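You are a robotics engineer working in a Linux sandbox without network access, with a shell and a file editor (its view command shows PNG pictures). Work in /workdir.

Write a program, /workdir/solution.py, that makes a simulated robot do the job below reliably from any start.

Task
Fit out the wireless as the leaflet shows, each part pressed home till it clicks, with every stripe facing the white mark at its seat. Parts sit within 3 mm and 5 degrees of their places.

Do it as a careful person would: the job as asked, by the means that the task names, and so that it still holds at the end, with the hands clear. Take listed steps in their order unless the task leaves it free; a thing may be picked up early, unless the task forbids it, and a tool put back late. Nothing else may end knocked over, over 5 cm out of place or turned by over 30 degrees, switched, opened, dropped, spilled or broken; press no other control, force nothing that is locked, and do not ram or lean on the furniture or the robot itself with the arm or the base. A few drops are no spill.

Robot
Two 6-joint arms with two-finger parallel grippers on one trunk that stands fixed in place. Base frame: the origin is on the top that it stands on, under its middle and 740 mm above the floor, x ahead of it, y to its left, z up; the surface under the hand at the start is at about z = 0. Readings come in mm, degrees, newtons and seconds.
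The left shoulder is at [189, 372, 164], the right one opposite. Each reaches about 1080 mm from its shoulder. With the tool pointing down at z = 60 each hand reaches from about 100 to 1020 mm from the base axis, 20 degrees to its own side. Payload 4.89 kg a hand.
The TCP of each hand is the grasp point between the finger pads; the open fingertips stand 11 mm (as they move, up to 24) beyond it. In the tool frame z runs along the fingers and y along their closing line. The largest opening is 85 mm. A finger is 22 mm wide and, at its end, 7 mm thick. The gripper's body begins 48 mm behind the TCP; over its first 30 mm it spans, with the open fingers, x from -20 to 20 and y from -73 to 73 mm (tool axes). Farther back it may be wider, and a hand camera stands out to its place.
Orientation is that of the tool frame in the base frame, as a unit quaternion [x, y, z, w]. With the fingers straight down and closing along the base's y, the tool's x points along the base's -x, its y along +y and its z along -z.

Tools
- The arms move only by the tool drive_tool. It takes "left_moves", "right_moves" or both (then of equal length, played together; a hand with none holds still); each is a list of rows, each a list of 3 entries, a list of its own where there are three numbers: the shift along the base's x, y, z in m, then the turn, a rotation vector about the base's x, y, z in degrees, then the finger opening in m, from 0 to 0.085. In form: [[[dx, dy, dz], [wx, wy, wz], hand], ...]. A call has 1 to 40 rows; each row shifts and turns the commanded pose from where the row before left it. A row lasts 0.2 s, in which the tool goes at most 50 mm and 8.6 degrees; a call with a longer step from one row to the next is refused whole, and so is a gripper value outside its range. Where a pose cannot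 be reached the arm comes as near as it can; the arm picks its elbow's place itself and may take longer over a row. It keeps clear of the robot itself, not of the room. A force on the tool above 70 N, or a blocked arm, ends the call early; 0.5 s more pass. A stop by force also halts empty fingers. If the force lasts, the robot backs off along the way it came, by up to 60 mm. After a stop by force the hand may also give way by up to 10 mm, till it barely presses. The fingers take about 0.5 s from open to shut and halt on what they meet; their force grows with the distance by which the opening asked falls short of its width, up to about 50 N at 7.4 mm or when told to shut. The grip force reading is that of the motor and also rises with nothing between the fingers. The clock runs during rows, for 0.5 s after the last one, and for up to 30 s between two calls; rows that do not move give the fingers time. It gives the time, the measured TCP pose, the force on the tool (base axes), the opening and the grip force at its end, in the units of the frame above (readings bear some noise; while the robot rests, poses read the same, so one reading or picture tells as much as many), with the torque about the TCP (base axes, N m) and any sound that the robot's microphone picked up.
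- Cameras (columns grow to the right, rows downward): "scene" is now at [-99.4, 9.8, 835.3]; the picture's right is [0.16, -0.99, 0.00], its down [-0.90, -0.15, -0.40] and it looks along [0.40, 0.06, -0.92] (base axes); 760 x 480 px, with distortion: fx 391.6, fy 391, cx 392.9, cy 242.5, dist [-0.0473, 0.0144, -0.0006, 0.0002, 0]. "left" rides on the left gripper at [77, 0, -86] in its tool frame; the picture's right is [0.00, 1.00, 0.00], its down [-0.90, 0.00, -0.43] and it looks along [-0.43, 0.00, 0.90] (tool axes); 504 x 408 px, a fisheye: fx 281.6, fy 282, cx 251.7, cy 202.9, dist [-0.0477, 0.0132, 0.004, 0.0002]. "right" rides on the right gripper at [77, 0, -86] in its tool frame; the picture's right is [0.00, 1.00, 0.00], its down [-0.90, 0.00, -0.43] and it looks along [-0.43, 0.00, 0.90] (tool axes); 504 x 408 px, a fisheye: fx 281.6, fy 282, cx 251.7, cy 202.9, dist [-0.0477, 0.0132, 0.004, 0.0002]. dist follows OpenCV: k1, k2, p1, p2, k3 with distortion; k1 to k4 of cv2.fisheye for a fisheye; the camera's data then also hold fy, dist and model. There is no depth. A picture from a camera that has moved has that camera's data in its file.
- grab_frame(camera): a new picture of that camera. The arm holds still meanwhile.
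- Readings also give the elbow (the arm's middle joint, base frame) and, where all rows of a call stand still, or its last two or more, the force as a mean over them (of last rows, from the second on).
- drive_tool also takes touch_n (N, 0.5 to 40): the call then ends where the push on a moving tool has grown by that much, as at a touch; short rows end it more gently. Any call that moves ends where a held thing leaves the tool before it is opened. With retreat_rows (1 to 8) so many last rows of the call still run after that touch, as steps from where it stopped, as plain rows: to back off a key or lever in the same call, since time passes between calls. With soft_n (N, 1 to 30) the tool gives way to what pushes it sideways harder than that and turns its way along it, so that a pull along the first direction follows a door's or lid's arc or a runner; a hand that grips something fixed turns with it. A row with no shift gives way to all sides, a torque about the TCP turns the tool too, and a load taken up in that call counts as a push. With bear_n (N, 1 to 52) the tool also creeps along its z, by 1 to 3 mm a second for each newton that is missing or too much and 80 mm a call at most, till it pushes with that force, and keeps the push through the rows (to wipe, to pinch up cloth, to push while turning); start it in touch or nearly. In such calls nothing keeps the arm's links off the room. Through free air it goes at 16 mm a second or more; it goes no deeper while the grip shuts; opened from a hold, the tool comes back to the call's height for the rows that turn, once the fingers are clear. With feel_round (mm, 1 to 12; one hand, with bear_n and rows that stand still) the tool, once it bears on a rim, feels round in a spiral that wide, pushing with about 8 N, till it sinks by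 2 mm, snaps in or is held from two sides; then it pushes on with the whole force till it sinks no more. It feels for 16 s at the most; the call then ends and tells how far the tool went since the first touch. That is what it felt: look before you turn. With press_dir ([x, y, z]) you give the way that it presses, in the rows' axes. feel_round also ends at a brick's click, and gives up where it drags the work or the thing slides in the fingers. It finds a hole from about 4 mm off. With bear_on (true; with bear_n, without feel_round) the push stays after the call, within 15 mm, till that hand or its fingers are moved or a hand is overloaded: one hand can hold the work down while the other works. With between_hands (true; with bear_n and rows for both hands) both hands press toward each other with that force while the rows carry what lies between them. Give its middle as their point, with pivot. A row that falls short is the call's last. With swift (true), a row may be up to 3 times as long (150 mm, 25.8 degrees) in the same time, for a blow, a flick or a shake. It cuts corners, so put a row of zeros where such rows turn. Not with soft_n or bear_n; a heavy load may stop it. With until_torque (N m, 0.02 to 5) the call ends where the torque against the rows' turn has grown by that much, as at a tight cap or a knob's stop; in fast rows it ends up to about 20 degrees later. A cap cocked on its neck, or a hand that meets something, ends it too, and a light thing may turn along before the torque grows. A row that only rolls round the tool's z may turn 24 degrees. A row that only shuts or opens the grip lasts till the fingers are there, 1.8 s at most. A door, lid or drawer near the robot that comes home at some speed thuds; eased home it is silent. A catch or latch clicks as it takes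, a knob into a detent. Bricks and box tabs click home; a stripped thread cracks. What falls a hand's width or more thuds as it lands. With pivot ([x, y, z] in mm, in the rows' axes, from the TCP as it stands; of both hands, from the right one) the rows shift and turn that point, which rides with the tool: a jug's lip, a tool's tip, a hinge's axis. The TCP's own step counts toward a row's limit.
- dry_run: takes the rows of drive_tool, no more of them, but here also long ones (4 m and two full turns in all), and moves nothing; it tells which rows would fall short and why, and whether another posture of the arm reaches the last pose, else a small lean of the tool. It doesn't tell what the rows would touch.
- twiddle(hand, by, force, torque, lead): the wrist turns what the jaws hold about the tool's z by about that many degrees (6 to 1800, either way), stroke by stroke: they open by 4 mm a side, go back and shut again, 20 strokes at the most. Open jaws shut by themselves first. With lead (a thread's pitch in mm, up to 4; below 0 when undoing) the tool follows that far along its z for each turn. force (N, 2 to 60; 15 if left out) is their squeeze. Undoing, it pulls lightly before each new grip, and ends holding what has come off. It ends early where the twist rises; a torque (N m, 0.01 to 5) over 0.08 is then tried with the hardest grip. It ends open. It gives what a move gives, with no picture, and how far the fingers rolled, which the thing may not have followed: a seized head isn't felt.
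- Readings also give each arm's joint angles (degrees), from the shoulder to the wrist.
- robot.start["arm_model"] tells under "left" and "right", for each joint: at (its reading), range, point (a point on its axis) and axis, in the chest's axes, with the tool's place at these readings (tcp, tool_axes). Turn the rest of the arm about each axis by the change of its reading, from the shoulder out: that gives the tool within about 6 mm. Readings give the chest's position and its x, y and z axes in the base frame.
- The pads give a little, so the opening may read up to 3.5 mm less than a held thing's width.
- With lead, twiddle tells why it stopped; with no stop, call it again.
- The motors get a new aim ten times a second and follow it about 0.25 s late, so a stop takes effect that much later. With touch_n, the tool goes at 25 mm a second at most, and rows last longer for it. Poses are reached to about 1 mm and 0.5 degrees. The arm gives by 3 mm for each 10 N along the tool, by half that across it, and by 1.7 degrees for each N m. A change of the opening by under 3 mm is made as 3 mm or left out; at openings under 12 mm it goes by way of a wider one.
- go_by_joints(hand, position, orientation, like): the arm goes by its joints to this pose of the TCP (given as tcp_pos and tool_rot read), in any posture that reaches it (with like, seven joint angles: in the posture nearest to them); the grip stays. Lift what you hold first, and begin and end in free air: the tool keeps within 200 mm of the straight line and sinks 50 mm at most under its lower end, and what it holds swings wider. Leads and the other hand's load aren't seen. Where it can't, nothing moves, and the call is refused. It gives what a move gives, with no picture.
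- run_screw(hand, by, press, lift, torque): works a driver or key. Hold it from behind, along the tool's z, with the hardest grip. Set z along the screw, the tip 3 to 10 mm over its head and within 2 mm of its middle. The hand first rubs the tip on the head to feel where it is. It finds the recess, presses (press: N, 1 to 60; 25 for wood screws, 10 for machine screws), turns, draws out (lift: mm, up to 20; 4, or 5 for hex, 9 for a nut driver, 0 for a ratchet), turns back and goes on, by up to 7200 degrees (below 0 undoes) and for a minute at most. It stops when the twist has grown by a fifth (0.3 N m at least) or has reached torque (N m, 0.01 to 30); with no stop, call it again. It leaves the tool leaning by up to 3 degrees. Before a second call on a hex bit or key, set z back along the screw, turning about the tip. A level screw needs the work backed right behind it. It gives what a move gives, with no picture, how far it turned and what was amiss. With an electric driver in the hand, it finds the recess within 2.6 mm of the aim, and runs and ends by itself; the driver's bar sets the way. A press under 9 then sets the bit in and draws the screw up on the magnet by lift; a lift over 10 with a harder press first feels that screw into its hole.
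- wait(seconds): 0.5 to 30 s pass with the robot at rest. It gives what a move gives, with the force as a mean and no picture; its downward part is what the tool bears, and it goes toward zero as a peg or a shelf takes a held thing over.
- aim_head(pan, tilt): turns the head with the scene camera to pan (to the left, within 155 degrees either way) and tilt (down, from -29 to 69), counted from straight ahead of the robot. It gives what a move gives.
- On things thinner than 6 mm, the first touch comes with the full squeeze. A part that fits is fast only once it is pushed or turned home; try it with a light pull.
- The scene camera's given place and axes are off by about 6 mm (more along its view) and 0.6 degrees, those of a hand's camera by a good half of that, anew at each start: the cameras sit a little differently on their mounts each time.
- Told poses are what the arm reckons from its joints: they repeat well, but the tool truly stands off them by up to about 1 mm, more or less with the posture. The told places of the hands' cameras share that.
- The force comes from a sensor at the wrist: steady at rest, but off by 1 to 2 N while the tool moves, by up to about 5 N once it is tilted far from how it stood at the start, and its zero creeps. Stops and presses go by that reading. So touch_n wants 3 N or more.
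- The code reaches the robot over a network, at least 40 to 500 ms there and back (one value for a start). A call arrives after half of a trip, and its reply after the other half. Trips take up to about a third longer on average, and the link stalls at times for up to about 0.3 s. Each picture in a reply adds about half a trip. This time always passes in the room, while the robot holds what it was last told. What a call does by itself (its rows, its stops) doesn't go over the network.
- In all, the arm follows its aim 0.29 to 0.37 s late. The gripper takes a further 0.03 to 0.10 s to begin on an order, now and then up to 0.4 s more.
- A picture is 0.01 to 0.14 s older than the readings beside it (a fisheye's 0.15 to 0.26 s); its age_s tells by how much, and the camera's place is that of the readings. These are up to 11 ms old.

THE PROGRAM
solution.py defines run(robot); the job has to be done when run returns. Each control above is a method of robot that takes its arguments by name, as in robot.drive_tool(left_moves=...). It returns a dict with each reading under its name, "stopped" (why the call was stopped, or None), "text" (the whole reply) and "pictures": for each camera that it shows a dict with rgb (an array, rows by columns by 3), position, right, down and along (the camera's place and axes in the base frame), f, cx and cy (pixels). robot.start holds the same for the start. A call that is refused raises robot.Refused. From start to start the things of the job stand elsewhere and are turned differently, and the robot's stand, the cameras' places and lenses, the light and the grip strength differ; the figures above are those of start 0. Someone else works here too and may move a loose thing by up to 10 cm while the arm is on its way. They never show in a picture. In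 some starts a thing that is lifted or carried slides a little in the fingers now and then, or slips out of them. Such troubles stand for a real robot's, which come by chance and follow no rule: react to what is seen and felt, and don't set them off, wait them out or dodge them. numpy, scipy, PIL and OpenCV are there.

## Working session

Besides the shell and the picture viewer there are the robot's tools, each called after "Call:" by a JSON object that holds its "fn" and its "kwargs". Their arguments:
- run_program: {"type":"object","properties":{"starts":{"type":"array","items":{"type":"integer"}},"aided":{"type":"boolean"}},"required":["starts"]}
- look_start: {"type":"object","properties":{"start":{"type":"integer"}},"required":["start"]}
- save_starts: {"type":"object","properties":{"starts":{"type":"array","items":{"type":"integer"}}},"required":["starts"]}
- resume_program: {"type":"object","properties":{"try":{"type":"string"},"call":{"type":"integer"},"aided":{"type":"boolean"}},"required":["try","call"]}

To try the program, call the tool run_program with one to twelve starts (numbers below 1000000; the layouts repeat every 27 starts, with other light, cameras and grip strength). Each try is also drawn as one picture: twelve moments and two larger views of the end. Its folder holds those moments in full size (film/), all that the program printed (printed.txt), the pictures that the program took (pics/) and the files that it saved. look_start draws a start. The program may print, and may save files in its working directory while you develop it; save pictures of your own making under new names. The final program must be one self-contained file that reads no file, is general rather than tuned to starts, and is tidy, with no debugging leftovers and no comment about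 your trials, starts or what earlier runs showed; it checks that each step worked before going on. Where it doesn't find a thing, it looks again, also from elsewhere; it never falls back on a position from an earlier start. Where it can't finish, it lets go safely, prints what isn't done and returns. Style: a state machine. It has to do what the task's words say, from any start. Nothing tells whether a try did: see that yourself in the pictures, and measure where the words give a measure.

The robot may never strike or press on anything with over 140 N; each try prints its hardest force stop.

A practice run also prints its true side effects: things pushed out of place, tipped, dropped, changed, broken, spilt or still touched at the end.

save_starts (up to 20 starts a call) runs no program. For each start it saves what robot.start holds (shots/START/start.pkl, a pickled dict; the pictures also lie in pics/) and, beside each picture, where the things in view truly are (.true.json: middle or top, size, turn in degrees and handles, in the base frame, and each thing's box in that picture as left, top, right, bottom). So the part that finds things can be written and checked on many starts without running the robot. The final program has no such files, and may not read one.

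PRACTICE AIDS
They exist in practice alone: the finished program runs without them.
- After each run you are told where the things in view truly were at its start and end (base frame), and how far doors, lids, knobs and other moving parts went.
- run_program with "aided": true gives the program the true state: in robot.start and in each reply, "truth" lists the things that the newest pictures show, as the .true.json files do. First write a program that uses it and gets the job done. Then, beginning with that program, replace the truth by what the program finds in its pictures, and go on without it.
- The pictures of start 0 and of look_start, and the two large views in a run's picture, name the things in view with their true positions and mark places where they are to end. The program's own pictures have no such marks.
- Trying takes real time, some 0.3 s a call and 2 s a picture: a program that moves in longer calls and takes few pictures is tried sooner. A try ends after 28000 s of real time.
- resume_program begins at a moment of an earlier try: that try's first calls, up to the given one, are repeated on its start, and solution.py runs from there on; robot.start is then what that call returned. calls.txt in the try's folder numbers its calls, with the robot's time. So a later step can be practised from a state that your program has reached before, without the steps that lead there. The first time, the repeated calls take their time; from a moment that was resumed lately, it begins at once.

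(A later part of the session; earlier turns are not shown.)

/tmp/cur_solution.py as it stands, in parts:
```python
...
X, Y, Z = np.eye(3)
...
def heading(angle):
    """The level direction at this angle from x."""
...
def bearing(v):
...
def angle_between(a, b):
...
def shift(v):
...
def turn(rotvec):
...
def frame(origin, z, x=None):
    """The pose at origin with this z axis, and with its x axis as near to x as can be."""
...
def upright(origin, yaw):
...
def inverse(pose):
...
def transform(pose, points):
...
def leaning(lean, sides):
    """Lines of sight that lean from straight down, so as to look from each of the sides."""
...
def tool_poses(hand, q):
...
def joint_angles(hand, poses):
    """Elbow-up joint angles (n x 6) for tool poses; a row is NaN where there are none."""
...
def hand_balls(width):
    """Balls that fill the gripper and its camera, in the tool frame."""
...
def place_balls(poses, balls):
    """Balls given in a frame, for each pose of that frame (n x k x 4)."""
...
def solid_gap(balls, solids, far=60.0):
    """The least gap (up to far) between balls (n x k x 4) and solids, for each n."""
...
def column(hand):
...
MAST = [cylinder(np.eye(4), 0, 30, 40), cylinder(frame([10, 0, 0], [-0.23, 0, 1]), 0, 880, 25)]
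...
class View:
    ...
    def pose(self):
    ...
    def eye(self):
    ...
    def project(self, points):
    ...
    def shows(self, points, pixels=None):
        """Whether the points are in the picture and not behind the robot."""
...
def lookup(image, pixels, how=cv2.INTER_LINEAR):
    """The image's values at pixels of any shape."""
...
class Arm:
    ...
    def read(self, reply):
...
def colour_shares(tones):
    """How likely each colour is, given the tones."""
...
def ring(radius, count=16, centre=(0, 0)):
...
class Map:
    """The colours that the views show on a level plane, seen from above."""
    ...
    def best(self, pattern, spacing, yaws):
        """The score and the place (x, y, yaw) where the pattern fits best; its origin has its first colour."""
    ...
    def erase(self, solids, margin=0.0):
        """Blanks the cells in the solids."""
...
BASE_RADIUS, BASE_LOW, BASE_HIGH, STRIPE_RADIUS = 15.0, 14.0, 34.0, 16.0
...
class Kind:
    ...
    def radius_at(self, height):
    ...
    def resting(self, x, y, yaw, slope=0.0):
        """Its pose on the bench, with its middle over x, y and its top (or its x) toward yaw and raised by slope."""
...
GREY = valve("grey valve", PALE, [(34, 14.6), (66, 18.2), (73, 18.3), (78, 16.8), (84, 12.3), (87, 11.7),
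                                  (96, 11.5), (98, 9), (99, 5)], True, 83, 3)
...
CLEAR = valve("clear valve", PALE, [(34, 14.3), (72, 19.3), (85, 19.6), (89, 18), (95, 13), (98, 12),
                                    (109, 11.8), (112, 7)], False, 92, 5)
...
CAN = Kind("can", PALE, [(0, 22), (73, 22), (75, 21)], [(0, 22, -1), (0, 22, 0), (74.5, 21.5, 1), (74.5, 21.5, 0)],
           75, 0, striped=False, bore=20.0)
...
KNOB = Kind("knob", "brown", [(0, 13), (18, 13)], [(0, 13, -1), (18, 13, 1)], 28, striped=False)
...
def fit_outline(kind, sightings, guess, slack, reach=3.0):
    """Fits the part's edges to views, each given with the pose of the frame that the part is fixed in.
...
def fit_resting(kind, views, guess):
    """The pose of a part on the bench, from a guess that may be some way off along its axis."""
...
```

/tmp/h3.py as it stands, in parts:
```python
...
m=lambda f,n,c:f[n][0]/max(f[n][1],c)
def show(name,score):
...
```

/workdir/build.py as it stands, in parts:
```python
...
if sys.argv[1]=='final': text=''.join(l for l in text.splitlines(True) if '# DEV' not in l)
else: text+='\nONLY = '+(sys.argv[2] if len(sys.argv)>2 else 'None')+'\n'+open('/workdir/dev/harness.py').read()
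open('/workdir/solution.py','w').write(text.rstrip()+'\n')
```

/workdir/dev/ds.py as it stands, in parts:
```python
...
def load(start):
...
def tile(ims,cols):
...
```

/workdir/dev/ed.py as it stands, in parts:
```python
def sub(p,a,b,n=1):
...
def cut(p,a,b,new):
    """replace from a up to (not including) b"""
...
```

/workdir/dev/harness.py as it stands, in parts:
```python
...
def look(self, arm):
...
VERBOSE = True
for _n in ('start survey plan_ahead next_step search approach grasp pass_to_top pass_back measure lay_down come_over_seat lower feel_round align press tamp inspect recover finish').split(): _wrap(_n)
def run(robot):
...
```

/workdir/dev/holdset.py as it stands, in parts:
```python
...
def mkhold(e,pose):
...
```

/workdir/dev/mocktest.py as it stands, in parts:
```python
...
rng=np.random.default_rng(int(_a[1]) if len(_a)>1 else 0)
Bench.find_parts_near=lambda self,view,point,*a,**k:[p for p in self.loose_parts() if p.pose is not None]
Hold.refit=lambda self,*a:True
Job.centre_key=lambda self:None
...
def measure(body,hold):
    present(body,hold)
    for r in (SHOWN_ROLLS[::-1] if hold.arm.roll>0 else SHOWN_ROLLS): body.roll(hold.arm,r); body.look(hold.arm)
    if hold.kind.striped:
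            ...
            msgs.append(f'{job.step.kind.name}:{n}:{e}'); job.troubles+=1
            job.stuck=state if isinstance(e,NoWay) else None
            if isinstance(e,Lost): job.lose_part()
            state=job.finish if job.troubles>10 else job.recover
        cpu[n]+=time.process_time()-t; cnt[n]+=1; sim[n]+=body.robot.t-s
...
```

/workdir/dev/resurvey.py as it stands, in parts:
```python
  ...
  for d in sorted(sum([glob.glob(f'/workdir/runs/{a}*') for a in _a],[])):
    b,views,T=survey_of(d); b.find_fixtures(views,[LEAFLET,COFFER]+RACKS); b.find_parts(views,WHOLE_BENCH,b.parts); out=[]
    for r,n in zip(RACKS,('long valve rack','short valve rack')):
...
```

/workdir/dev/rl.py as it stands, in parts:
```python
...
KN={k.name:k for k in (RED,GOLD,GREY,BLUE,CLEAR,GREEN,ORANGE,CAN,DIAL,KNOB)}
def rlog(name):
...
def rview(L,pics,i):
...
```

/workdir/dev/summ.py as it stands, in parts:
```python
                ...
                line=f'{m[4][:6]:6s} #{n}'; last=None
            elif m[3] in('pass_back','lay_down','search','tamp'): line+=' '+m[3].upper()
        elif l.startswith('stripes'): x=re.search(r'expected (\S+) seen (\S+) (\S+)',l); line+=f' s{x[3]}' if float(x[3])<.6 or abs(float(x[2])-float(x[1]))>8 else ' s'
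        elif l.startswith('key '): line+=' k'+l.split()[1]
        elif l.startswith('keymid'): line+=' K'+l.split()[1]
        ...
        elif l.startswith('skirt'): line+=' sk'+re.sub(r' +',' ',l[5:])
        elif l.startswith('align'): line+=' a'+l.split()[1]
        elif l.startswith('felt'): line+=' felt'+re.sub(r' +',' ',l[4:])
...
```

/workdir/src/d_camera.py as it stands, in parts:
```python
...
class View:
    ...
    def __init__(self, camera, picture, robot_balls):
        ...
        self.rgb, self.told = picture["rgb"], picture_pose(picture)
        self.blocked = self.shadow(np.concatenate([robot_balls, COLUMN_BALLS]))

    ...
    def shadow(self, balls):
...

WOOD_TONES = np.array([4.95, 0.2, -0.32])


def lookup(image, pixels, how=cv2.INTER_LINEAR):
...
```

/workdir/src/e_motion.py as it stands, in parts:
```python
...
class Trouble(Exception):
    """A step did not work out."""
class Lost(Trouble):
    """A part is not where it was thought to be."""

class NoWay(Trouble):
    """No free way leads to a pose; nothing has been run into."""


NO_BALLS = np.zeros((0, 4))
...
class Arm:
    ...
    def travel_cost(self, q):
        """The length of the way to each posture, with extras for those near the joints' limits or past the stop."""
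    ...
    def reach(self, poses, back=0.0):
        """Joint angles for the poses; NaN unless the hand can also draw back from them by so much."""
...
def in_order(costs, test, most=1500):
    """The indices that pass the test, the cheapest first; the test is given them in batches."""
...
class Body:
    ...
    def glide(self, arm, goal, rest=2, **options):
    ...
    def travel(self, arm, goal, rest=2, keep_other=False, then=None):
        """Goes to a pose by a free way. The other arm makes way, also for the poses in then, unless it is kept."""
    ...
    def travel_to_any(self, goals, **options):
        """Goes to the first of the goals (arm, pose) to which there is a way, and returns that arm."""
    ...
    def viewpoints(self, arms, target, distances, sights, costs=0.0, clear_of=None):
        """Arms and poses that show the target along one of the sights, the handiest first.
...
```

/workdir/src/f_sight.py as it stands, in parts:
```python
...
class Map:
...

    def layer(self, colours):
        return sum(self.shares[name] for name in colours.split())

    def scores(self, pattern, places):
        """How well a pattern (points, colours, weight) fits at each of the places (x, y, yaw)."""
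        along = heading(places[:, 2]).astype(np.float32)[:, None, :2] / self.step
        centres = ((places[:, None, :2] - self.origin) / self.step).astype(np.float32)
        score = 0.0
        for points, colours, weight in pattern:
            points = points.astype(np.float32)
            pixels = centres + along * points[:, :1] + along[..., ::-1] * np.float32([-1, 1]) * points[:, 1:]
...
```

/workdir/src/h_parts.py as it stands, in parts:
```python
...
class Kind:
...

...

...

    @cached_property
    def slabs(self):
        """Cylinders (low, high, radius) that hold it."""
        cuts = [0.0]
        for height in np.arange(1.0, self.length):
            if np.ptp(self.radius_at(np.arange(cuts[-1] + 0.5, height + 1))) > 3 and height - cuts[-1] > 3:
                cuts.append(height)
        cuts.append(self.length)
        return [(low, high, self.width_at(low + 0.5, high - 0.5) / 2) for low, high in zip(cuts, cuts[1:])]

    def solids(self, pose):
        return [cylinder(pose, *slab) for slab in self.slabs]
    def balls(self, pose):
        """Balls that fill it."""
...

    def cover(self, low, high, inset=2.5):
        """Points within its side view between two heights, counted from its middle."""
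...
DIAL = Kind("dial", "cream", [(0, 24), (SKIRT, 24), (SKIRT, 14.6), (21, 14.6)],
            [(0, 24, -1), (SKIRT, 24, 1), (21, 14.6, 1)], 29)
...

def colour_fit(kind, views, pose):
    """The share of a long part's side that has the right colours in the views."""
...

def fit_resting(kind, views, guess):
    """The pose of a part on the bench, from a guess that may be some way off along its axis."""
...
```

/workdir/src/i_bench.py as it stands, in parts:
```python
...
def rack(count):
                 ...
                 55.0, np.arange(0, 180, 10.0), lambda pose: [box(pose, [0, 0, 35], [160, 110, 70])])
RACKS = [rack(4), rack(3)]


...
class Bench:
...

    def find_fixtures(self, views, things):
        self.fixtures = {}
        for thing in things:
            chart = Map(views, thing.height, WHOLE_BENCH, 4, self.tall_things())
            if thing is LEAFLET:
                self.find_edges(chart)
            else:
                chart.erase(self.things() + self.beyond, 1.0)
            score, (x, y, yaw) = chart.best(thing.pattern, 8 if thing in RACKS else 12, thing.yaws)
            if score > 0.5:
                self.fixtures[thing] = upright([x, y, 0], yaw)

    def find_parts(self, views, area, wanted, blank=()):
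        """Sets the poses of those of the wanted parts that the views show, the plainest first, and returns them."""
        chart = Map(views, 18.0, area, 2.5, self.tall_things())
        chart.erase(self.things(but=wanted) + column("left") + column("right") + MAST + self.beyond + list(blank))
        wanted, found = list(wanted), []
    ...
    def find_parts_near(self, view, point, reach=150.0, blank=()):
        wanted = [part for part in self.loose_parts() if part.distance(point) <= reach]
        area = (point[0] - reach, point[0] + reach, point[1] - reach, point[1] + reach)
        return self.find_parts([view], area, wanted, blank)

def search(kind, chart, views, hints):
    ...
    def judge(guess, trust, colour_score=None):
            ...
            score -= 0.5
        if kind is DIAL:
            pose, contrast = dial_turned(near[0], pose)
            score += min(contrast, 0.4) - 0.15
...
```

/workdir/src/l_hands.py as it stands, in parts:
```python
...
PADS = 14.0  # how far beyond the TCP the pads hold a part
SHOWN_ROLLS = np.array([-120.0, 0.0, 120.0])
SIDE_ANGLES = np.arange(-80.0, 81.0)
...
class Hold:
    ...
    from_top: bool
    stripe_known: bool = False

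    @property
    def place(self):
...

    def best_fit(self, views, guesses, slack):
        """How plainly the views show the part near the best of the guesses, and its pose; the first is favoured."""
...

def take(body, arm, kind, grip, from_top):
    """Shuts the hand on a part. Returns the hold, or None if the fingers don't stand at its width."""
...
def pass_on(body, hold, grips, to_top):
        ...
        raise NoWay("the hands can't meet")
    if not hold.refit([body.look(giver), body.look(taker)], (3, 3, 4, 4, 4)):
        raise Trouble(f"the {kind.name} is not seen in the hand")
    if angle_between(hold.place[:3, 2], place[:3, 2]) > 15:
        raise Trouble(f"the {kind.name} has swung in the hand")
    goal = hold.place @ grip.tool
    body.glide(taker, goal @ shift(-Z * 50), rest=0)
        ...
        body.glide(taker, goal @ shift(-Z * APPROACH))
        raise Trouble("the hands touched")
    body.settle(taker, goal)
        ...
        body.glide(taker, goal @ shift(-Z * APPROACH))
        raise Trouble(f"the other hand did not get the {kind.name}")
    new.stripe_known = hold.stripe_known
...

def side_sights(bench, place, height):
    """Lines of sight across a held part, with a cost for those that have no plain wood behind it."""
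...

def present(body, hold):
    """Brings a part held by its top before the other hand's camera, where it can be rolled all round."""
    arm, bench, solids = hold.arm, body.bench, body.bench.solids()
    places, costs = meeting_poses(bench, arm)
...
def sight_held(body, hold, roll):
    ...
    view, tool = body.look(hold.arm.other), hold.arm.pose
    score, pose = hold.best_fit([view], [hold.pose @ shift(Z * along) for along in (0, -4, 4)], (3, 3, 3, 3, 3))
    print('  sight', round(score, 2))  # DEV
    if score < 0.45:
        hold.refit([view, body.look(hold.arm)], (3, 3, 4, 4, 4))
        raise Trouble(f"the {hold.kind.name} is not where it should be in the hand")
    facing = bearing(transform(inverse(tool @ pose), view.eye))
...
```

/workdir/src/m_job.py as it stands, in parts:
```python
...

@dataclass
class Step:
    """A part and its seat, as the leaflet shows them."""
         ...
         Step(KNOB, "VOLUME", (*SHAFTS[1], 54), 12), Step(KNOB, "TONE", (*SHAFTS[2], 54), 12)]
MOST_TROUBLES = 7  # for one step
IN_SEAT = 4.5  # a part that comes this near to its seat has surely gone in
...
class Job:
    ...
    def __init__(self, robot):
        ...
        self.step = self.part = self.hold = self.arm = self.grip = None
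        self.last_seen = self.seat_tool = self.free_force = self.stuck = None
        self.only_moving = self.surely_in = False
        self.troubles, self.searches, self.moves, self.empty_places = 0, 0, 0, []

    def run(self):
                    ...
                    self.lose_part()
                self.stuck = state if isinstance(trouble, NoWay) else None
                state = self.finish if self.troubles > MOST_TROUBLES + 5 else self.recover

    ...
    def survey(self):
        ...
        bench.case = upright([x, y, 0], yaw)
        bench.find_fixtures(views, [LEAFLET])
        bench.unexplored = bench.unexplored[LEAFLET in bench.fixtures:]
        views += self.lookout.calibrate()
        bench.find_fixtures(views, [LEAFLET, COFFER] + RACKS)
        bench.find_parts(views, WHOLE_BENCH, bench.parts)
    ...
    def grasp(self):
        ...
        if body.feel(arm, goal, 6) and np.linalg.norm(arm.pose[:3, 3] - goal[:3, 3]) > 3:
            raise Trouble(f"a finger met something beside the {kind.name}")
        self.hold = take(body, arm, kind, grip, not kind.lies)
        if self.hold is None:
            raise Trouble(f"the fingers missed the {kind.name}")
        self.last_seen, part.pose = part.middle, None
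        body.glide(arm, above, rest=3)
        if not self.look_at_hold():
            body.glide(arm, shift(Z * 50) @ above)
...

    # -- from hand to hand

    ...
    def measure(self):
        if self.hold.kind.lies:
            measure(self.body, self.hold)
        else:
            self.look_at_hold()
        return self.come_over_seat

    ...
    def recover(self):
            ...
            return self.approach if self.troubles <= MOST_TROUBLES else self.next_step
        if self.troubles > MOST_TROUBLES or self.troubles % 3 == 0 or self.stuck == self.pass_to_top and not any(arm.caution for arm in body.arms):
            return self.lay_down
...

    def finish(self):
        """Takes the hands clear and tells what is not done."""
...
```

```bash
cd /workdir && cat > /tmp/h4.py <<'EOF'
import sys; sys.path.insert(0,'/tmp')
from h3 import *
from scipy.optimize import minimize
names=['share','shareN','base','basefree','body','bodyblack','anode','flank']
vec=lambda f:[f['share'],f['share']*f['nedge']/(f['nedge']+25),m(f,'base',10),m(f,'basefree',10),m(f,'body',15),m(f,'bodyblack',15),m(f,'anode',8),m(f,'flank',6)]
for cls in('clear valve','grey valve','other'):
    X=[];Y=[]
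    for k,s,_,_,r in F:
        if (k if k in('clear valve','grey valve') else 'other')!=cls: continue
        X.append(vec(r[0]));Y.append(1)
        for f in r:
            if f['ang']>15: X.append(vec(f));Y.append(-1)
    X=np.c_[X,np.ones(len(X))];Y=np.array(Y); W=np.where(Y>0,8,1)
    w=minimize(lambda w:(W*np.logaddexp(0,-Y*(X@w))).sum()+.1*(w[:-1]**2).sum(),np.zeros(X.shape[1])).x
    print(cls,dict(zip(names+['b'],np.round(w,1).tolist())))
show('a',lambda f,k:.6*f['share']+.2*m(f,'base',10)+.2*(m(f,'body',15) if k!='clear valve' else m(f,'base',10))-.2*m(f,'flank',6))
show('share',lambda f,k:f['share'])
show('b',lambda f,k:.7*f['share']*f['nedge']/(f['nedge']+10)+.15*m(f,'base',10)+.15*(m(f,'body',15) if k!='clear valve' else m(f,'base',10)))
EOF
python3 /tmp/h4.py
```

```text
clear valve {'share': 9.0, 'shareN': 16.3, 'base': 3.8, 'basefree': -0.4, 'body': -2.4, 'bodyblack': -5.8, 'anode': -0.7, 'flank': -2.1, 'b': -11.3}
grey valve {'share': 10.9, 'shareN': 9.5, 'base': 0.3, 'basefree': 0.3, 'body': -1.6, 'bodyblack': -4.1, 'anode': -0.6, 'flank': -0.3, 'b': -8.2}
other {'share': 10.1, 'shareN': 11.2, 'base': 1.2, 'basefree': 0.1, 'body': -0.7, 'bodyblack': -2.9, 'anode': -3.2, 'flank': -2.8, 'b': -11.7}
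a
   ('clear valve', 'gras') 17 true [0.36 0.57 0.71] wrong [0.61 0.66 0.75] margin [-0.17 -0.01  0.01]
   ('clear valve', 'meas') 62 true [0.55 0.65 0.73] wrong [0.42 0.58 0.64] margin [0.02 0.08 0.09]
   ('clear valve', 'pass') 22 true [0.43 0.48 0.53] wrong [0.45 0.49 0.54] margin [-0.06  0.02  0.04]
   ('grey valve', 'gras') 15 true [0.35 0.71 0.75] wrong [0.59 0.65 0.69] margin [-0.02  0.09  0.09]
   ('grey valve', 'meas') 14 true [0.73 0.76 0.91] wrong [0.42 0.61 0.72] margin [0.16 0.16 0.22]
   ('grey valve', 'pass') 15 true [0.57 0.58 0.71] wrong [0.5  0.58 0.6 ] margin [0.04 0.05 0.08]
   ('other', 'gras') 40 true [0.58 0.69 0.82] wrong [0.62 0.73 0.78] margin [-0.05 -0.03  0.02]
   ('other', 'meas') 7 true [0.75 0.8  0.89] wrong [0.73 0.75 0.77] margin [0.1  0.17 0.18]
   ('other', 'pass') 24 true [0.51 0.65 0.75] wrong [0.45 0.54 0.57] margin [0.1  0.11 0.12]
share
   ('clear valve', 'gras') 17 true [0.45 0.49 0.67] wrong [0.64 0.69 0.74] margin [-0.23 -0.18 -0.15]
   ('clear valve', 'meas') 62 true [0.52 0.66 0.78] wrong [0.43 0.58 0.64] margin [-0.02  0.12  0.13]
   ('clear valve', 'pass') 22 true [0.44 0.53 0.59] wrong [0.47 0.54 0.6 ] margin [-0.02 -0.02  0.01]
   ('grey valve', 'gras') 15 true [0.53 0.63 0.77] wrong [0.47 0.56 0.57] margin [-0.03  0.1   0.14]
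   ('grey valve', 'meas') 14 true [0.72 0.87 0.95] wrong [0.37 0.6  0.71] margin [0.08 0.29 0.35]
   ('grey valve', 'pass') 15 true [0.53 0.58 0.74] wrong [0.4  0.51 0.57] margin [0.14 0.16 0.16]
   ('other', 'gras') 40 true [0.59 0.75 0.85] wrong [0.63 0.8  0.97] margin [-0.16 -0.08 -0.06]
   ('other', 'meas') 7 true [0.92 0.92 0.94] wrong [0.72 0.81 0.87] margin [0.06 0.2  0.21]
   ('other', 'pass') 24 true [0.62 0.72 0.82] wrong [0.43 0.53 0.59] margin [0.12 0.21 0.23]
b
   ('clear valve', 'gras') 17 true [0.36 0.5  0.65] wrong [0.52 0.59 0.65] margin [-0.1  -0.    0.03]
   ('clear valve', 'meas') 62 true [0.56 0.61 0.69] wrong [0.42 0.54 0.59] margin [0.08 0.09 0.1 ]
   ('clear valve', 'pass') 22 true [0.41 0.48 0.52] wrong [0.43 0.48 0.51] margin [-0.03  0.    0.04]
   ('grey valve', 'gras') 15 true [0.35 0.62 0.67] wrong [0.5  0.55 0.59] margin [0.01 0.1  0.1 ]
   ('grey valve', 'meas') 14 true [0.7  0.71 0.84] wrong [0.4  0.56 0.65] margin [0.13 0.21 0.22]
   ('grey valve', 'pass') 15 true [0.54 0.57 0.69] wrong [0.45 0.54 0.6 ] margin [0.09 0.1  0.12]
   ('other', 'gras') 40 true [0.55 0.61 0.74] wrong [0.53 0.66 0.69] margin [-0.05 -0.05  0.03]
   ('other', 'meas') 7 true [0.77 0.78 0.82] wrong [0.66 0.68 0.71] margin [0.1  0.16 0.17]
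   ('other', 'pass') 24 true [0.51 0.64 0.73] wrong [0.42 0.51 0.53] margin [0.1  0.14 0.16]
```

```bash
cd /workdir && cat > /tmp/h5.py <<'EOF'
__name__='x'
exec(open('/workdir/dev/holdset.py').read())
import collections
D=pickle.load(open('/workdir/dev/holdset.pkl','rb')); cache={}
def colour2(kind, views, pose):
    top = BASE_HIGH if kind is CLEAR else kind.crown - 5
    heights = np.concatenate([np.linspace(BASE_LOW + 3, BASE_HIGH - 3, 5), np.linspace(BASE_HIGH + 5, kind.crown - 7, 5 * (kind is not CLEAR))])[:, None, None]
    on_base, fits = (heights[..., 0] < BASE_HIGH), []
    for view in views:
        out = heading(bearing(transform(inverse(pose), view.eye)) + np.arange(-40, 41, 20))
        points = transform(pose, out * kind.radius_at(heights) + heights * Z)
        shares = colour_shares(lookup(view.tones, view.project(points)))
        fits += list(np.where(on_base, shares["black"], sum(shares[name] for name in kind.colour.split()))[view.shows(points)])
    return sum(fits) / max(len(fits), 10)
G=collections.defaultdict(list)
for n,it in enumerate(D):
    k=KN[it['kind']]
    if it['err']>5 or it['state']=='measure': continue
    if it['run'] not in cache: cache={it['run']:rlog(it['run'])}
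    L,pics=cache[it['run']]; vs=[rview(L,pics,j) for j in it['idx']]; e=L[it['idx'][0]]; h=mkhold(e,e['hold'][2]); sg=[(v,h.arm.pose) for v in vs]
    def sc(g):
        p,s=fit_outline(k,sg,g,(1,1,4,3,3) if it['state']=='grasp' else (3,3,4,4,4),reach=4.); return (.7*s+.3*(colour2(k,vs,h.arm.pose@p) if k.plugs else s),angle_between(p[:3,2],it['true'][:3,2]))
    s,a=sc(h.pose); g=(k.name if k in(CLEAR,GREY,CAN) else 'other',it['state'][:4])
    if it['off']>12: print(it['run'][-7:],it['idx'],k.name,it['state'],'off',round(it['off']),round(s,2),round(a),'true',np.round(sc(it['true']),2))
    else:
        G[g].append([s]+[sc(shift(Z*14)@turn(Y*t)@shift(-Z*14)@it['true'])[0] for t in(-45,-25,25,45)])
for g in sorted(G):
    a=np.array(G[g]); print(g,len(a),'true',np.round(np.percentile(a[:,0],[0,10,50]),2),'wrong',np.round(np.percentile(a[:,1:],[50,90,100],axis=0).T,2).tolist())
EOF
time python3 /tmp/h5.py
```

```text
start32 [41] grey valve grasp off 65 0.35 66 true [0.43 0.29]
start32 [42, 43] grey valve pass_to_top off 66 0.43 70 true [0.73 0.1 ]
start32 [68] clear valve grasp off 64 0.46 65 true [0.38 2.18]
start32 [69, 70] clear valve pass_to_top off 67 0.5 77 true [0.45 2.95]
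start33 [18] red valve grasp off 19 0.47 21 true [0.72 0.56]
start38 [73, 74] clear valve pass_back off 51 0.33 47 true [0.55 2.14]
start40 [64, 65] clear valve pass_to_top off 31 0.48 28 true [0.54 0.18]
start40 [66, 67] clear valve pass_to_top off 28 0.49 29 true [0.54 0.09]
start40 [68, 69] clear valve pass_to_top off 32 0.42 33 true [0.54 4.28]
('can', 'gras') 29 true [0.53 0.68 0.79] wrong [[0.54, 0.62, 0.69], [0.34, 0.43, 0.55], [0.27, 0.33, 0.44], [0.33, 0.39, 0.45]]
('can', 'pass') 31 true [0.54 0.6  0.69] wrong [[0.33, 0.42, 0.46], [0.31, 0.38, 0.51], [0.27, 0.32, 0.34], [0.25, 0.31, 0.4]]
('clear valve', 'gras') 16 true [0.51 0.57 0.69] wrong [[0.4, 0.46, 0.53], [0.52, 0.57, 0.6], [0.52, 0.6, 0.61], [0.47, 0.59, 0.74]]
('clear valve', 'pass') 17 true [0.5  0.51 0.56] wrong [[0.41, 0.45, 0.49], [0.37, 0.44, 0.52], [0.4, 0.49, 0.54], [0.27, 0.33, 0.39]]
('grey valve', 'gras') 14 true [0.65 0.68 0.73] wrong [[0.38, 0.45, 0.47], [0.42, 0.49, 0.51], [0.49, 0.64, 0.67], [0.34, 0.45, 0.48]]
('grey valve', 'pass') 14 true [0.59 0.62 0.73] wrong [[0.33, 0.4, 0.42], [0.38, 0.45, 0.5], [0.4, 0.46, 0.47], [0.29, 0.37, 0.43]]
('other', 'gras') 72 true [0.62 0.71 0.84] wrong [[0.37, 0.44, 0.53], [0.49, 0.59, 0.71], [0.57, 0.65, 0.7], [0.35, 0.56, 0.64]]
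('other', 'pass') 70 true [0.59 0.67 0.78] wrong [[0.34, 0.38, 0.46], [0.41, 0.48, 0.63], [0.51, 0.65, 0.71], [0.32, 0.43, 0.48]]
real	0m35.744s
user	0m34.944s
sys	0m0.972s
```

```bash
cd /workdir && cat > /tmp/k1.py <<'EOF'
__name__='x'
exec(open('/workdir/dev/resurvey.py').read())
import collections
R=collections.defaultdict(list)
for d in sorted(glob.glob('/workdir/runs/02[12]_*')):
    L,pics=rlog(d)
    for i,e in enumerate(L):
        if e['state'] not in('approach','survey') or not e['truth'] or i%2: continue
        v=rview(L,pics,i); pl=[]
        for t in e['truth']:
            if 'knob' in t['name'] and t['centre'][2]<12: pl.append(('knob',np.array(t['centre'],float)))
            if 'rack' in t['name']:
                n=4 if 'long' in t['name'] else 3
                for x in (np.arange(n)-(n-1)/2)*60: pl.append(('hole',np.array(t['centre'])+heading(t['yaw'])*x))
        for name,c in pl:
            if not v.shows(c[None]+ring(22,6)@np.eye(3)[:2]).all() or angle_between(v.eye-c,Z)>45: continue
            ch=Map([v],18.,(c[0]-40,c[0]+40,c[1]-40,c[1]+40),2.5); s,p=ch.best(KNOB.pattern,7,np.array([0,15.]))
            if np.linalg.norm(p[:2]-c[:2])>12: continue
            pose,sh=fit_resting(KNOB,[v],KNOB.resting(*p)); R[name,np.linalg.norm(v.eye-c)<280].append((s,sh))
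for k in sorted(R): a=np.array(R[k]); print(k,len(a),np.percentile(a,[0,5,50,95,100],axis=0).T.round(2).tolist(), np.percentile(a[:,0]+.5*a[:,1],[0,5,50,95,100]).round(2))
EOF
time python3 /tmp/k1.py
```

```text
('hole', np.False_) 258 [[0.33, 0.55, 0.72, 0.83, 0.88], [0.0, 0.03, 0.44, 0.69, 0.78]] [0.56 0.72 0.94 1.12 1.21]
('hole', np.True_) 83 [[0.49, 0.57, 0.73, 0.87, 0.96], [0.17, 0.36, 0.39, 0.56, 0.61]] [0.59 0.75 0.94 1.14 1.22]
('knob', np.False_) 78 [[0.6, 0.76, 0.92, 0.98, 0.99], [0.89, 0.94, 1.0, 1.0, 1.0]] [1.09 1.26 1.42 1.48 1.49]
('knob', np.True_) 21 [[0.72, 0.72, 0.94, 0.97, 0.98], [0.69, 0.72, 0.89, 1.0, 1.0]] [1.1  1.15 1.37 1.44 1.45]
real	0m17.755s
user	0m17.309s
sys	0m0.524s
```

```bash
cd /workdir && cat > /tmp/e4.py <<'EOF'
exec(open('/workdir/dev/ed.py').read())
G='src/j_grips.py'; J='src/m_job.py'; H='src/l_hands.py'; P='src/h_parts.py'; B='src/i_bench.py'; E='src/e_motion.py'
sub(E,'''class NoWay(Trouble):''','''class Shifted(Trouble):
    """A part does not sit in the hand as it was thought to."""


class NoWay(Trouble):''')
# ---- scoring of poses
cut(P,'def colour_fit(','def fit_resting','''def colour_fits(kind, sightings, poses):
    """For each of the poses, the share of the part's inside that shows in its colours."""
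    fits, counts = np.zeros((2, len(poses)))
    for view, holder in sightings:
        for points, colours in kind.fillings:
            points = place_balls(holder @ poses, points)[..., :3]
            pixels = view.project(points)
            shown = view.shows(points, pixels)
            fits += np.sum(lookup(view.layer(colours), pixels) * shown, 1)
            counts += shown.sum(1)
    return fits / np.maximum(counts, 12)


def best_fit(kind, sightings, guesses, slack, tries=10):
    """How plainly the sightings show the part near the best of the guesses, and its pose; the first is favoured."""
    guesses, fits = np.array(guesses), []
    others = guesses[1:][np.argsort(-colour_fits(kind, sightings, guesses)[1:])]
    for guess in [guesses[0], *others[:tries]]:
        pose, share = fit_outline(kind, sightings, guess, slack, reach=4.0)
        colour = colour_fits(kind, sightings, pose[None])[0] if kind.plugs else share
        fits.append((0.7 * share + 0.3 * colour - 0.03 * bool(fits), pose))
    return max(fits, key=lambda fit: fit[0])


''')
sub(P,'''    def cover(self, low, high, inset=2.5):''','''    @cached_property
    def fillings(self):
        """Points well inside it, with the colours that they show in; clear glass has none."""
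        def inside(low, high):
            heights = np.linspace(low, high, 4)
            return np.concatenate([np.insert(ring(0.65 * self.radius_at(z), 5), [2, 2], [z, 0], 1) for z in heights])

        base = [(inside(BASE_LOW + 4, BASE_HIGH - 6), "black")] * self.plugs
        return base + [(inside(BASE_HIGH + 8 if self.plugs else 4, self.crown - 6), self.colour)] * (self is not CLEAR)

    def cover(self, low, high, inset=2.5):''')
sub('src/d_camera.py','''        self.blocked = self.shadow(''','''        self.layers = {}
        self.blocked = self.shadow(''')
sub('src/d_camera.py','''

WOOD_TONES =''','''
    def layer(self, colours):
        """How likely each pixel is to have one of the colours."""
        if colours not in self.layers:
            shares = colour_shares(self.tones)
            self.layers[colours] = sum(shares[name] for name in colours.split())
        return self.layers[colours]


WOOD_TONES =''')
cut(H,'''    def best_fit(self''','''def take(''','''    def put(self, pose):
        self.pose, self.arm.load = pose, self.kind.balls(pose)

    def refit(self, views, slack, shifts=()):
        """Corrects the pose by views of the part in the hand, trying it shifted too. Returns how plainly they show it."""
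        guesses = [self.pose] + [self.pose @ shift(by) for by in shifts]
        score, pose = best_fit(self.kind, [(view, self.arm.pose) for view in views], guesses, slack)
        print('  refit', round(score, 2))  # DEV
        if score > FAINTLY:
            self.put(pose)
        return score


''')
sub(H,"    stripe_known: bool = False\n","    stripe_known: bool = False\n    just_found: bool = False  # whether it has been looked at from all round since it last gave trouble\n")
sub(H,"SHOWN_ROLLS = ","PLAINLY, FAINTLY = 0.53, 0.42  # scores of a part's fit to pictures\nSHOWN_ROLLS = ")
sub(H,'''    if not hold.refit([body.look(giver), body.look(taker)], (3, 3, 4, 4, 4)):
        raise Trouble(f"the {kind.name} is not seen in the hand")
    if angle_between(hold.place[:3, 2], place[:3, 2]) > 15:
        raise Trouble(f"the {kind.name} has swung in the hand")
''','''    trusted, hold.just_found = hold.just_found, False
    if hold.refit([body.look(giver), body.look(taker)], (3, 3, 4, 4, 4)) < PLAINLY and not trusted:
        raise Shifted(f"the {kind.name} is not plainly seen in the hand")
''')
sub(H,'raise Trouble("the hands touched")','raise Shifted("the hands touched")')
sub(H,'raise Trouble(f"the other hand did not get','raise Shifted(f"the other hand did not get')
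cut(H,'def side_sights','@dataclass\nclass Sighting','''def side_sights(bench, place):
    """Lines of sight across a pose's z to its origin, with a cost for those that have no plain wood behind it."""
    target = place[:3, 3]
    sights = np.concatenate([leaning(lean, range(0, 360, 24)) for lean in (12, 28, 44, 60)])
    across = np.abs(angle_between(sights, place[:3, 2]) - 90)
    sights, across = sights[across < 28], across[across < 28]
    behind = np.stack([target + sights * ((z - target[2]) / sights[:, 2:]) for z in (0, 50)], 1)
    clutter = solid_gap(np.insert(behind, 3, 0, 2), bench.solids()[1:] + column("left") + column("right") + MAST, 50.0)
    return sights, 12 * across + 8 * (50 - np.maximum(clutter, 0))


def present(body, arm, beyond, distances):
    """Brings a hand to where it can be rolled all round, and the other camera to look at the point so far beyond it.

    Returns the rolls at which to look, the nearest first.
    """
    bench, solids = body.bench, body.bench.solids()
    tools, costs = meeting_poses(bench, arm)
    tools = np.concatenate([[arm.pose], tools[::6] @ frame(Z * (beyond + 35), -Z)])
    q, costs, rolls = arm.reach(tools), np.append(-1000.0, costs[::6]), np.arange(-150, 151, 30)

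    def rolled(posture):
        return np.column_stack([np.tile(posture[:5], (len(rolls), 1)), rolls])

    def test(batch):
        return np.array([arm.fits(rolled(q[i]), solids, 15).all() for i in batch])

    for i in itertools.islice(in_order(costs + arm.travel_cost(q), test, 200), 6):
        outer = np.concatenate([hand_balls(arm.width)[-12:], hand_balls(arm.width)[:-12:5], arm.load])
        swept = np.concatenate([arm.balls(q[i:i + 1])[0], *place_balls(tool_poses(arm.hand, rolled(q[i])), outer)])
        target = tools[i] @ shift(Z * beyond)
        sights, extras = side_sights(bench, target)
        if not len(sights):
            continue
        goals = list(itertools.islice(body.viewpoints([arm.other], target[:3, 3], distances, sights, extras, swept), 4))
        try:
            if goals and i > 0:
                body.travel(arm, tools[i])
            body.travel_to_any(goals, keep_other=True)
            return SHOWN_ROLLS[::-1] if arm.roll > 0 else SHOWN_ROLLS
        except NoWay:
            continue
    raise NoWay("the other camera can't get a look at the part")


def find_in_hand(body, hold):
    """Finds the pose of a part that may have swung between the pads, by views from all round."""
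    arm, kind, guesses, sightings = hold.arm, hold.kind, hold.swung(), []
    arm.load = np.concatenate([kind.balls(pose) for pose in guesses[2 * 19:3 * 19:2]])
    try:
        for roll in present(body, arm, PADS + 20, [220, 260]):
            body.roll(arm, roll)
            sightings.append((body.look(arm.other), arm.pose))
        score, pose = best_fit(kind, sightings, [hold.pose, *guesses], (4, 4, 6, 6, 6))
        print('  found', round(score, 2), round(angle_between(pose[:3, 2], hold.pose[:3, 2])))  # DEV
        if score < FAINTLY:
            raise Trouble(f"the {kind.name} is not seen in the hand")
        hold.pose, hold.just_found = pose, True
    finally:
        arm.load = kind.balls(hold.pose) if len(arm.load) else NO_BALLS


''')
sub(H,'''    score, pose = hold.best_fit([view], [hold.pose @ shift(Z * along) for along in (0, -4, 4)], (3, 3, 3, 3, 3))
    print('  sight', round(score, 2))  # DEV
    if score < 0.45:
        hold.refit([view, body.look(hold.arm)], (3, 3, 4, 4, 4))
        raise Trouble(''','''    guesses = [hold.pose @ shift(Z * along) for along in (0, -4, 4)]
    score, pose = best_fit(hold.kind, [(view, tool)], guesses, (3, 3, 3, 3, 3))
    print('  sight', round(score, 2))  # DEV
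    if score < FAINTLY:
        raise Shifted(''')
sub(H,'''    present(body, hold)
    rolls = SHOWN_ROLLS[::-1] if arm.roll > 0 else SHOWN_ROLLS
''','''    rolls = present(body, arm, kind.hold - foot_height(kind) - 12, [150, 180])
''')
cut(J,'''        if not self.look_at_hold():''','''    # -- from hand to hand''','''        if self.look_at_hold() < PLAINLY and kind.lies:
            body.glide(arm, shift(Z * 50) @ above)
            return self.find_in_hand
        return self.carry_on()

    def carry_on(self):
        """The state that comes next for a part in the hand."""
        hold = self.hold
        if self.only_moving:
            return self.lay_down
        if not hold.kind.lies:
            return self.come_over_seat
        if not hold.from_top:
            return self.pass_to_top
        return self.measure if angle_between(hold.pose[:3, 2], -Z) < 15 else self.pass_back

    def look_at_hold(self):
        """Has the hand's own camera tell how it holds the part. Returns how plainly it shows."""
        hold, view = self.hold, self.body.look(self.hold.arm)
        if hold.kind.lies:
            return hold.refit([view], (1, 1, 4, 3, 3), np.outer([-12, 12, -24, 24], Z))
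        score = hold.refit([view], (1.5, 1.5, 0.7, 0.5, 0.5), np.outer([-6, 6], hold.pose[0, :3]))
        if hold.kind is DIAL:
            hold.pose = inverse(hold.arm.pose) @ dial_turned(view, hold.place)[0]
        return score

    def find_in_hand(self):
        find_in_hand(self.body, self.hold)
        return self.carry_on()

''')
sub(J,'''        if self.hold.kind.lies:
            measure(self.body, self.hold)
        else:
            self.look_at_hold()
        return self.come_over_seat''','''        measure(self.body, self.hold)
        return self.come_over_seat''')
sub(J,'''                self.stuck = state if isinstance(trouble, NoWay) else None
''','''                self.trouble, self.stuck = trouble, state
''')
sub(J,"self.free_force = self.stuck = None","self.free_force = self.trouble = self.stuck = None")
cut(J,'''        if self.troubles > MOST_TROUBLES or self.troubles % 3''','''    def finish''','''        if isinstance(self.trouble, Shifted) and self.troubles <= MOST_TROUBLES:
            return self.find_in_hand
        no_pass = isinstance(self.trouble, NoWay) and self.stuck == self.pass_to_top and not any(arm.caution for arm in body.arms)
        if self.troubles > MOST_TROUBLES or self.troubles % 3 == 0 or no_pass:
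            return self.lay_down
        if not hold.kind.lies:
            self.look_at_hold()
        return self.carry_on()

''')
sub(J,"MOST_TROUBLES = 7","MOST_TROUBLES = 10")
# repeated misses
sub(J,'''            raise Trouble(f"a finger met something beside the {kind.name}")''','''            self.miss(arm, goal, f"a finger met something beside the {kind.name}")''')
sub(J,'''            raise Trouble(f"the fingers missed the {kind.name}")''','''            self.miss(arm, goal, f"the fingers missed the {kind.name}")''')
sub(J,'''    def carry_on(self):''','''    def miss(self, arm, goal, why):
        """A grip has failed: it is not tried again, and each third time the part is looked for elsewhere."""
        arm.shunned.append(joint_angles(arm.hand, goal)[0])
        self.misses += 1
        raise Trouble(why) if self.misses % 3 else Lost(why)

    def carry_on(self):''')
sub(J,"self.troubles, self.searches, self.moves, self.empty_places = 0, 0, 0, []","self.troubles = self.searches = self.moves = self.misses = 0\n        self.empty_places = []",0)
# racks, knobs
cut(B,'    def find_fixtures','    def find_parts(','''    def find_fixtures(self, views, things):
        """Finds the things in their order; of the racks, which look alike, the plainer one first."""
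        self.fixtures = {}
        for alike in things:
            chart = Map(views, alike[0].height, WHOLE_BENCH, 4, self.tall_things())
            if alike == [LEAFLET]:
                self.find_edges(chart)
            for _ in alike:
                chart.erase([] if alike == [LEAFLET] else self.things() + self.beyond, 1.0)
                found = {thing: chart.best(thing.pattern, 8 if thing in RACKS else 12, thing.yaws)
                         for thing in alike if thing not in self.fixtures}
                thing, (score, (x, y, yaw)) = max(found.items(), key=lambda each: each[1][0])
                if score > 0.5:
                    self.fixtures[thing] = upright([x, y, 0], yaw)

''')
sub(B,"RACKS = [rack(4), rack(3)]","RACKS = [rack(4), rack(3)]\nFIXTURES = [[LEAFLET], [COFFER], RACKS]")
sub(J,"bench.find_fixtures(views, [LEAFLET])","bench.find_fixtures(views, FIXTURES[:1])")
sub(J,"[LEAFLET, COFFER] + RACKS","FIXTURES",0)
sub('dev/resurvey.py',"[LEAFLET,COFFER]+RACKS","FIXTURES")
sub(B,'''        if kind is DIAL:
            pose, contrast''','''        if kind is KNOB:
            score -= 1 - share  # a rack's hole has its colour, but not its outline
        if kind is DIAL:
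            pose, contrast''')
sub(B,'''        wanted = [part for part in self.loose_parts() if part.distance(point) <= reach]
''','''        wanted = [part for part in self.loose_parts() if part.distance(point) <= reach]
        wanted = [part for part in wanted if part.pose is None or part.distance(point) < 5 or view.shows(part.middle)]
''')
sub('dev/harness.py',"grasp pass_to_top","grasp find_in_hand pass_to_top")
sub('dev/summ.py',"'search','tamp')","'search','tamp','find_in_hand')")
sub('dev/summ.py',"        elif l.startswith('align')","        elif l.startswith('  refit'): line+=' r'+l.split()[1] if float(l.split()[1])<.55 else ''\n        elif l.startswith('align')")
sub('dev/summ.py',"elif l.startswith('key '): line+=' k'+l.split()[1]","elif l.startswith('key '): pass")
M='dev/mocktest.py'
sub(M,"Hold.refit=lambda self,*a:True","Hold.refit=lambda self,*a:rng.choice([1,0.5],p=[.9,.1])\nbest_fit=lambda k,s,g,*a:(1,g[0])")
sub(M,'''    present(body,hold)
    for r in (SHOWN_ROLLS[::-1] if hold.arm.roll>0 else SHOWN_ROLLS):''','''    for r in present(body,hold.arm,hold.kind.hold-foot_height(hold.kind)-12,[150,180]):''')
sub(M,"job.stuck=state if isinstance(e,NoWay) else None","job.stuck,job.trouble=state,e")
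sub(M,"job.troubles>10","job.troubles>15")
EOF
python3 /tmp/e4.py && python3 build.py dev && (python3 dev/mocktest.py "[0,1,2,3,4,5,6,7,8,9]" | cut -c1-400 & python3 dev/resurvey.py 021 022 | sed 's/np.float64//g'; wait)
```

```text
021_start27 [(0.75), (1.41), (1.36)] []
021_start28 [(1.34), (1.47), (1.47)] []
021_start32 [(1.36), (1.28), (1.41)] []
021_start33 [(1.23), (1.44), (1.12)] ['long valve rack at [ 266. -435.] true [234.0, 183.0, 11.0]', 'short valve rack at [240. 154.] true [266.0, -465.0, 11.0]']
021_start34 [(1.23), (1.47), (1.39)] []
021_start35 [(1.22), (1.45), (1.44)] []
022_start37 [(1.39), (1.48), (1.48)] []
022_start38 [(1.55), (1.38), (1.36)] []
022_start39 [(1.51), (1.49), (1.29)] []
022_start40 [(1.25), (1.47), (1.11)] []
022_start41 [(1.27), (1.47), (1.4)] []
022_start42 [(1.22), (1.45), (1.43)] []
022_start43 [(1.2), (1.49), (1.46)] ['long valve rack at [ 205. -483.] true [216.0, 200.0, 11.0]', 'short valve rack at [219. 171.] true [208.0, -450.0, 11.0]']
022_start44 [(1.28), (1.44), (1.32)] []
0 t836 cpu60 [] ['gold valve:pass_to_top:the gold valve is not plainly seen in the hand', "gold valve:find_in_hand:the other camera can't get a look at the part", "grey valve:find_in_hand:the other camera can't get a look at the part", 'grey valve:pass_back']
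1 t868 cpu47 [] ['red valve:pass_back', 'gold valve:lay_down', "can:find_in_hand:the other camera can't get a look at the part"]
2 t774 cpu42 [] ['clear valve:pass_to_top:the clear valve is not plainly seen in the hand', "clear valve:find_in_hand:the other camera can't get a look at the part"]
3 t797 cpu33 [] ['gold valve:pass_to_top:the gold valve is not plainly seen in the hand', "gold valve:find_in_hand:the other camera can't get a look at the part", "green coil:find_in_hand:the other camera can't get a look at the part"]
4 t840 cpu35 [] ['grey valve:pass_to_top:the grey valve is not plainly seen in the hand', "grey valve:find_in_hand:the other camera can't get a look at the part", "clear valve:find_in_hand:the other camera can't get a look at the part", 'orange coil:pass_back', "can:find_in_hand:the other camera can't get a look at the part"]
5 t821 cpu46 [] ["red valve:find_in_hand:the other camera can't get a look at the part", "gold valve:find_in_hand:the other camera can't get a look at the part", 'gold valve:lay_down', 'orange coil:pass_to_top:the orange coil is not plainly seen in the hand', "orange coil:find_in_hand:the other camera can't get a look at the part"]
6 t909 cpu48 [] ['red valve:approach:no free way for the right arm', 'red valve:lay_down', 'grey valve:approach:no free way for the right arm x3', "grey valve:find_in_hand:the other camera can't get a look at the part", 'blue valve:pass_back', "clear valve:find_in_hand:the other camera can't get a look at the part"]
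7 t858 cpu48 [] ['dial:lay_down', 'can:lay_down', "clear valve:find_in_hand:the other camera can't get a look at the part", 'clear valve:lay_down', 'green coil:pass_to_top:the green coil is not plainly seen in the hand', "green coil:find_in_hand:the other camera can't get a look at the part", "can:find_in_hand:the other camera can't get a look at the part"]
8 t880 cpu26 [] ['gold valve:pass_back', 'orange coil:pass_back', "can:find_in_hand:the other camera can't get a look at the part"]
9 t808 cpu28 [] ['blue valve:pass_to_top:the blue valve is not plainly seen in the hand', "blue valve:find_in_hand:the other camera can't get a look at the part"]
{'plan_ahead': (10, 0.23, 0.0), 'next_step': (133, 0.0, 0.0), 'approach': (130, 0.68, 9.2), 'grasp': (126, 0.23, 8.4), 'pass_to_top': (103, 0.33, 18.7), 'measure': (96, 0.3, 16.9), 'come_over_seat': (126, 0.38, 7.7), 'lower': (120, 0.0, 2.0), 'press': (120, 0.0, 4.2), 'inspect': (120, 0.22, 5.5), 'recover': (30, 0.01, 1.3), 'find_in_hand': (19, 7.85, 0.0), 'pass_back': (6, 0.56, 16.3), 'finish': (
```

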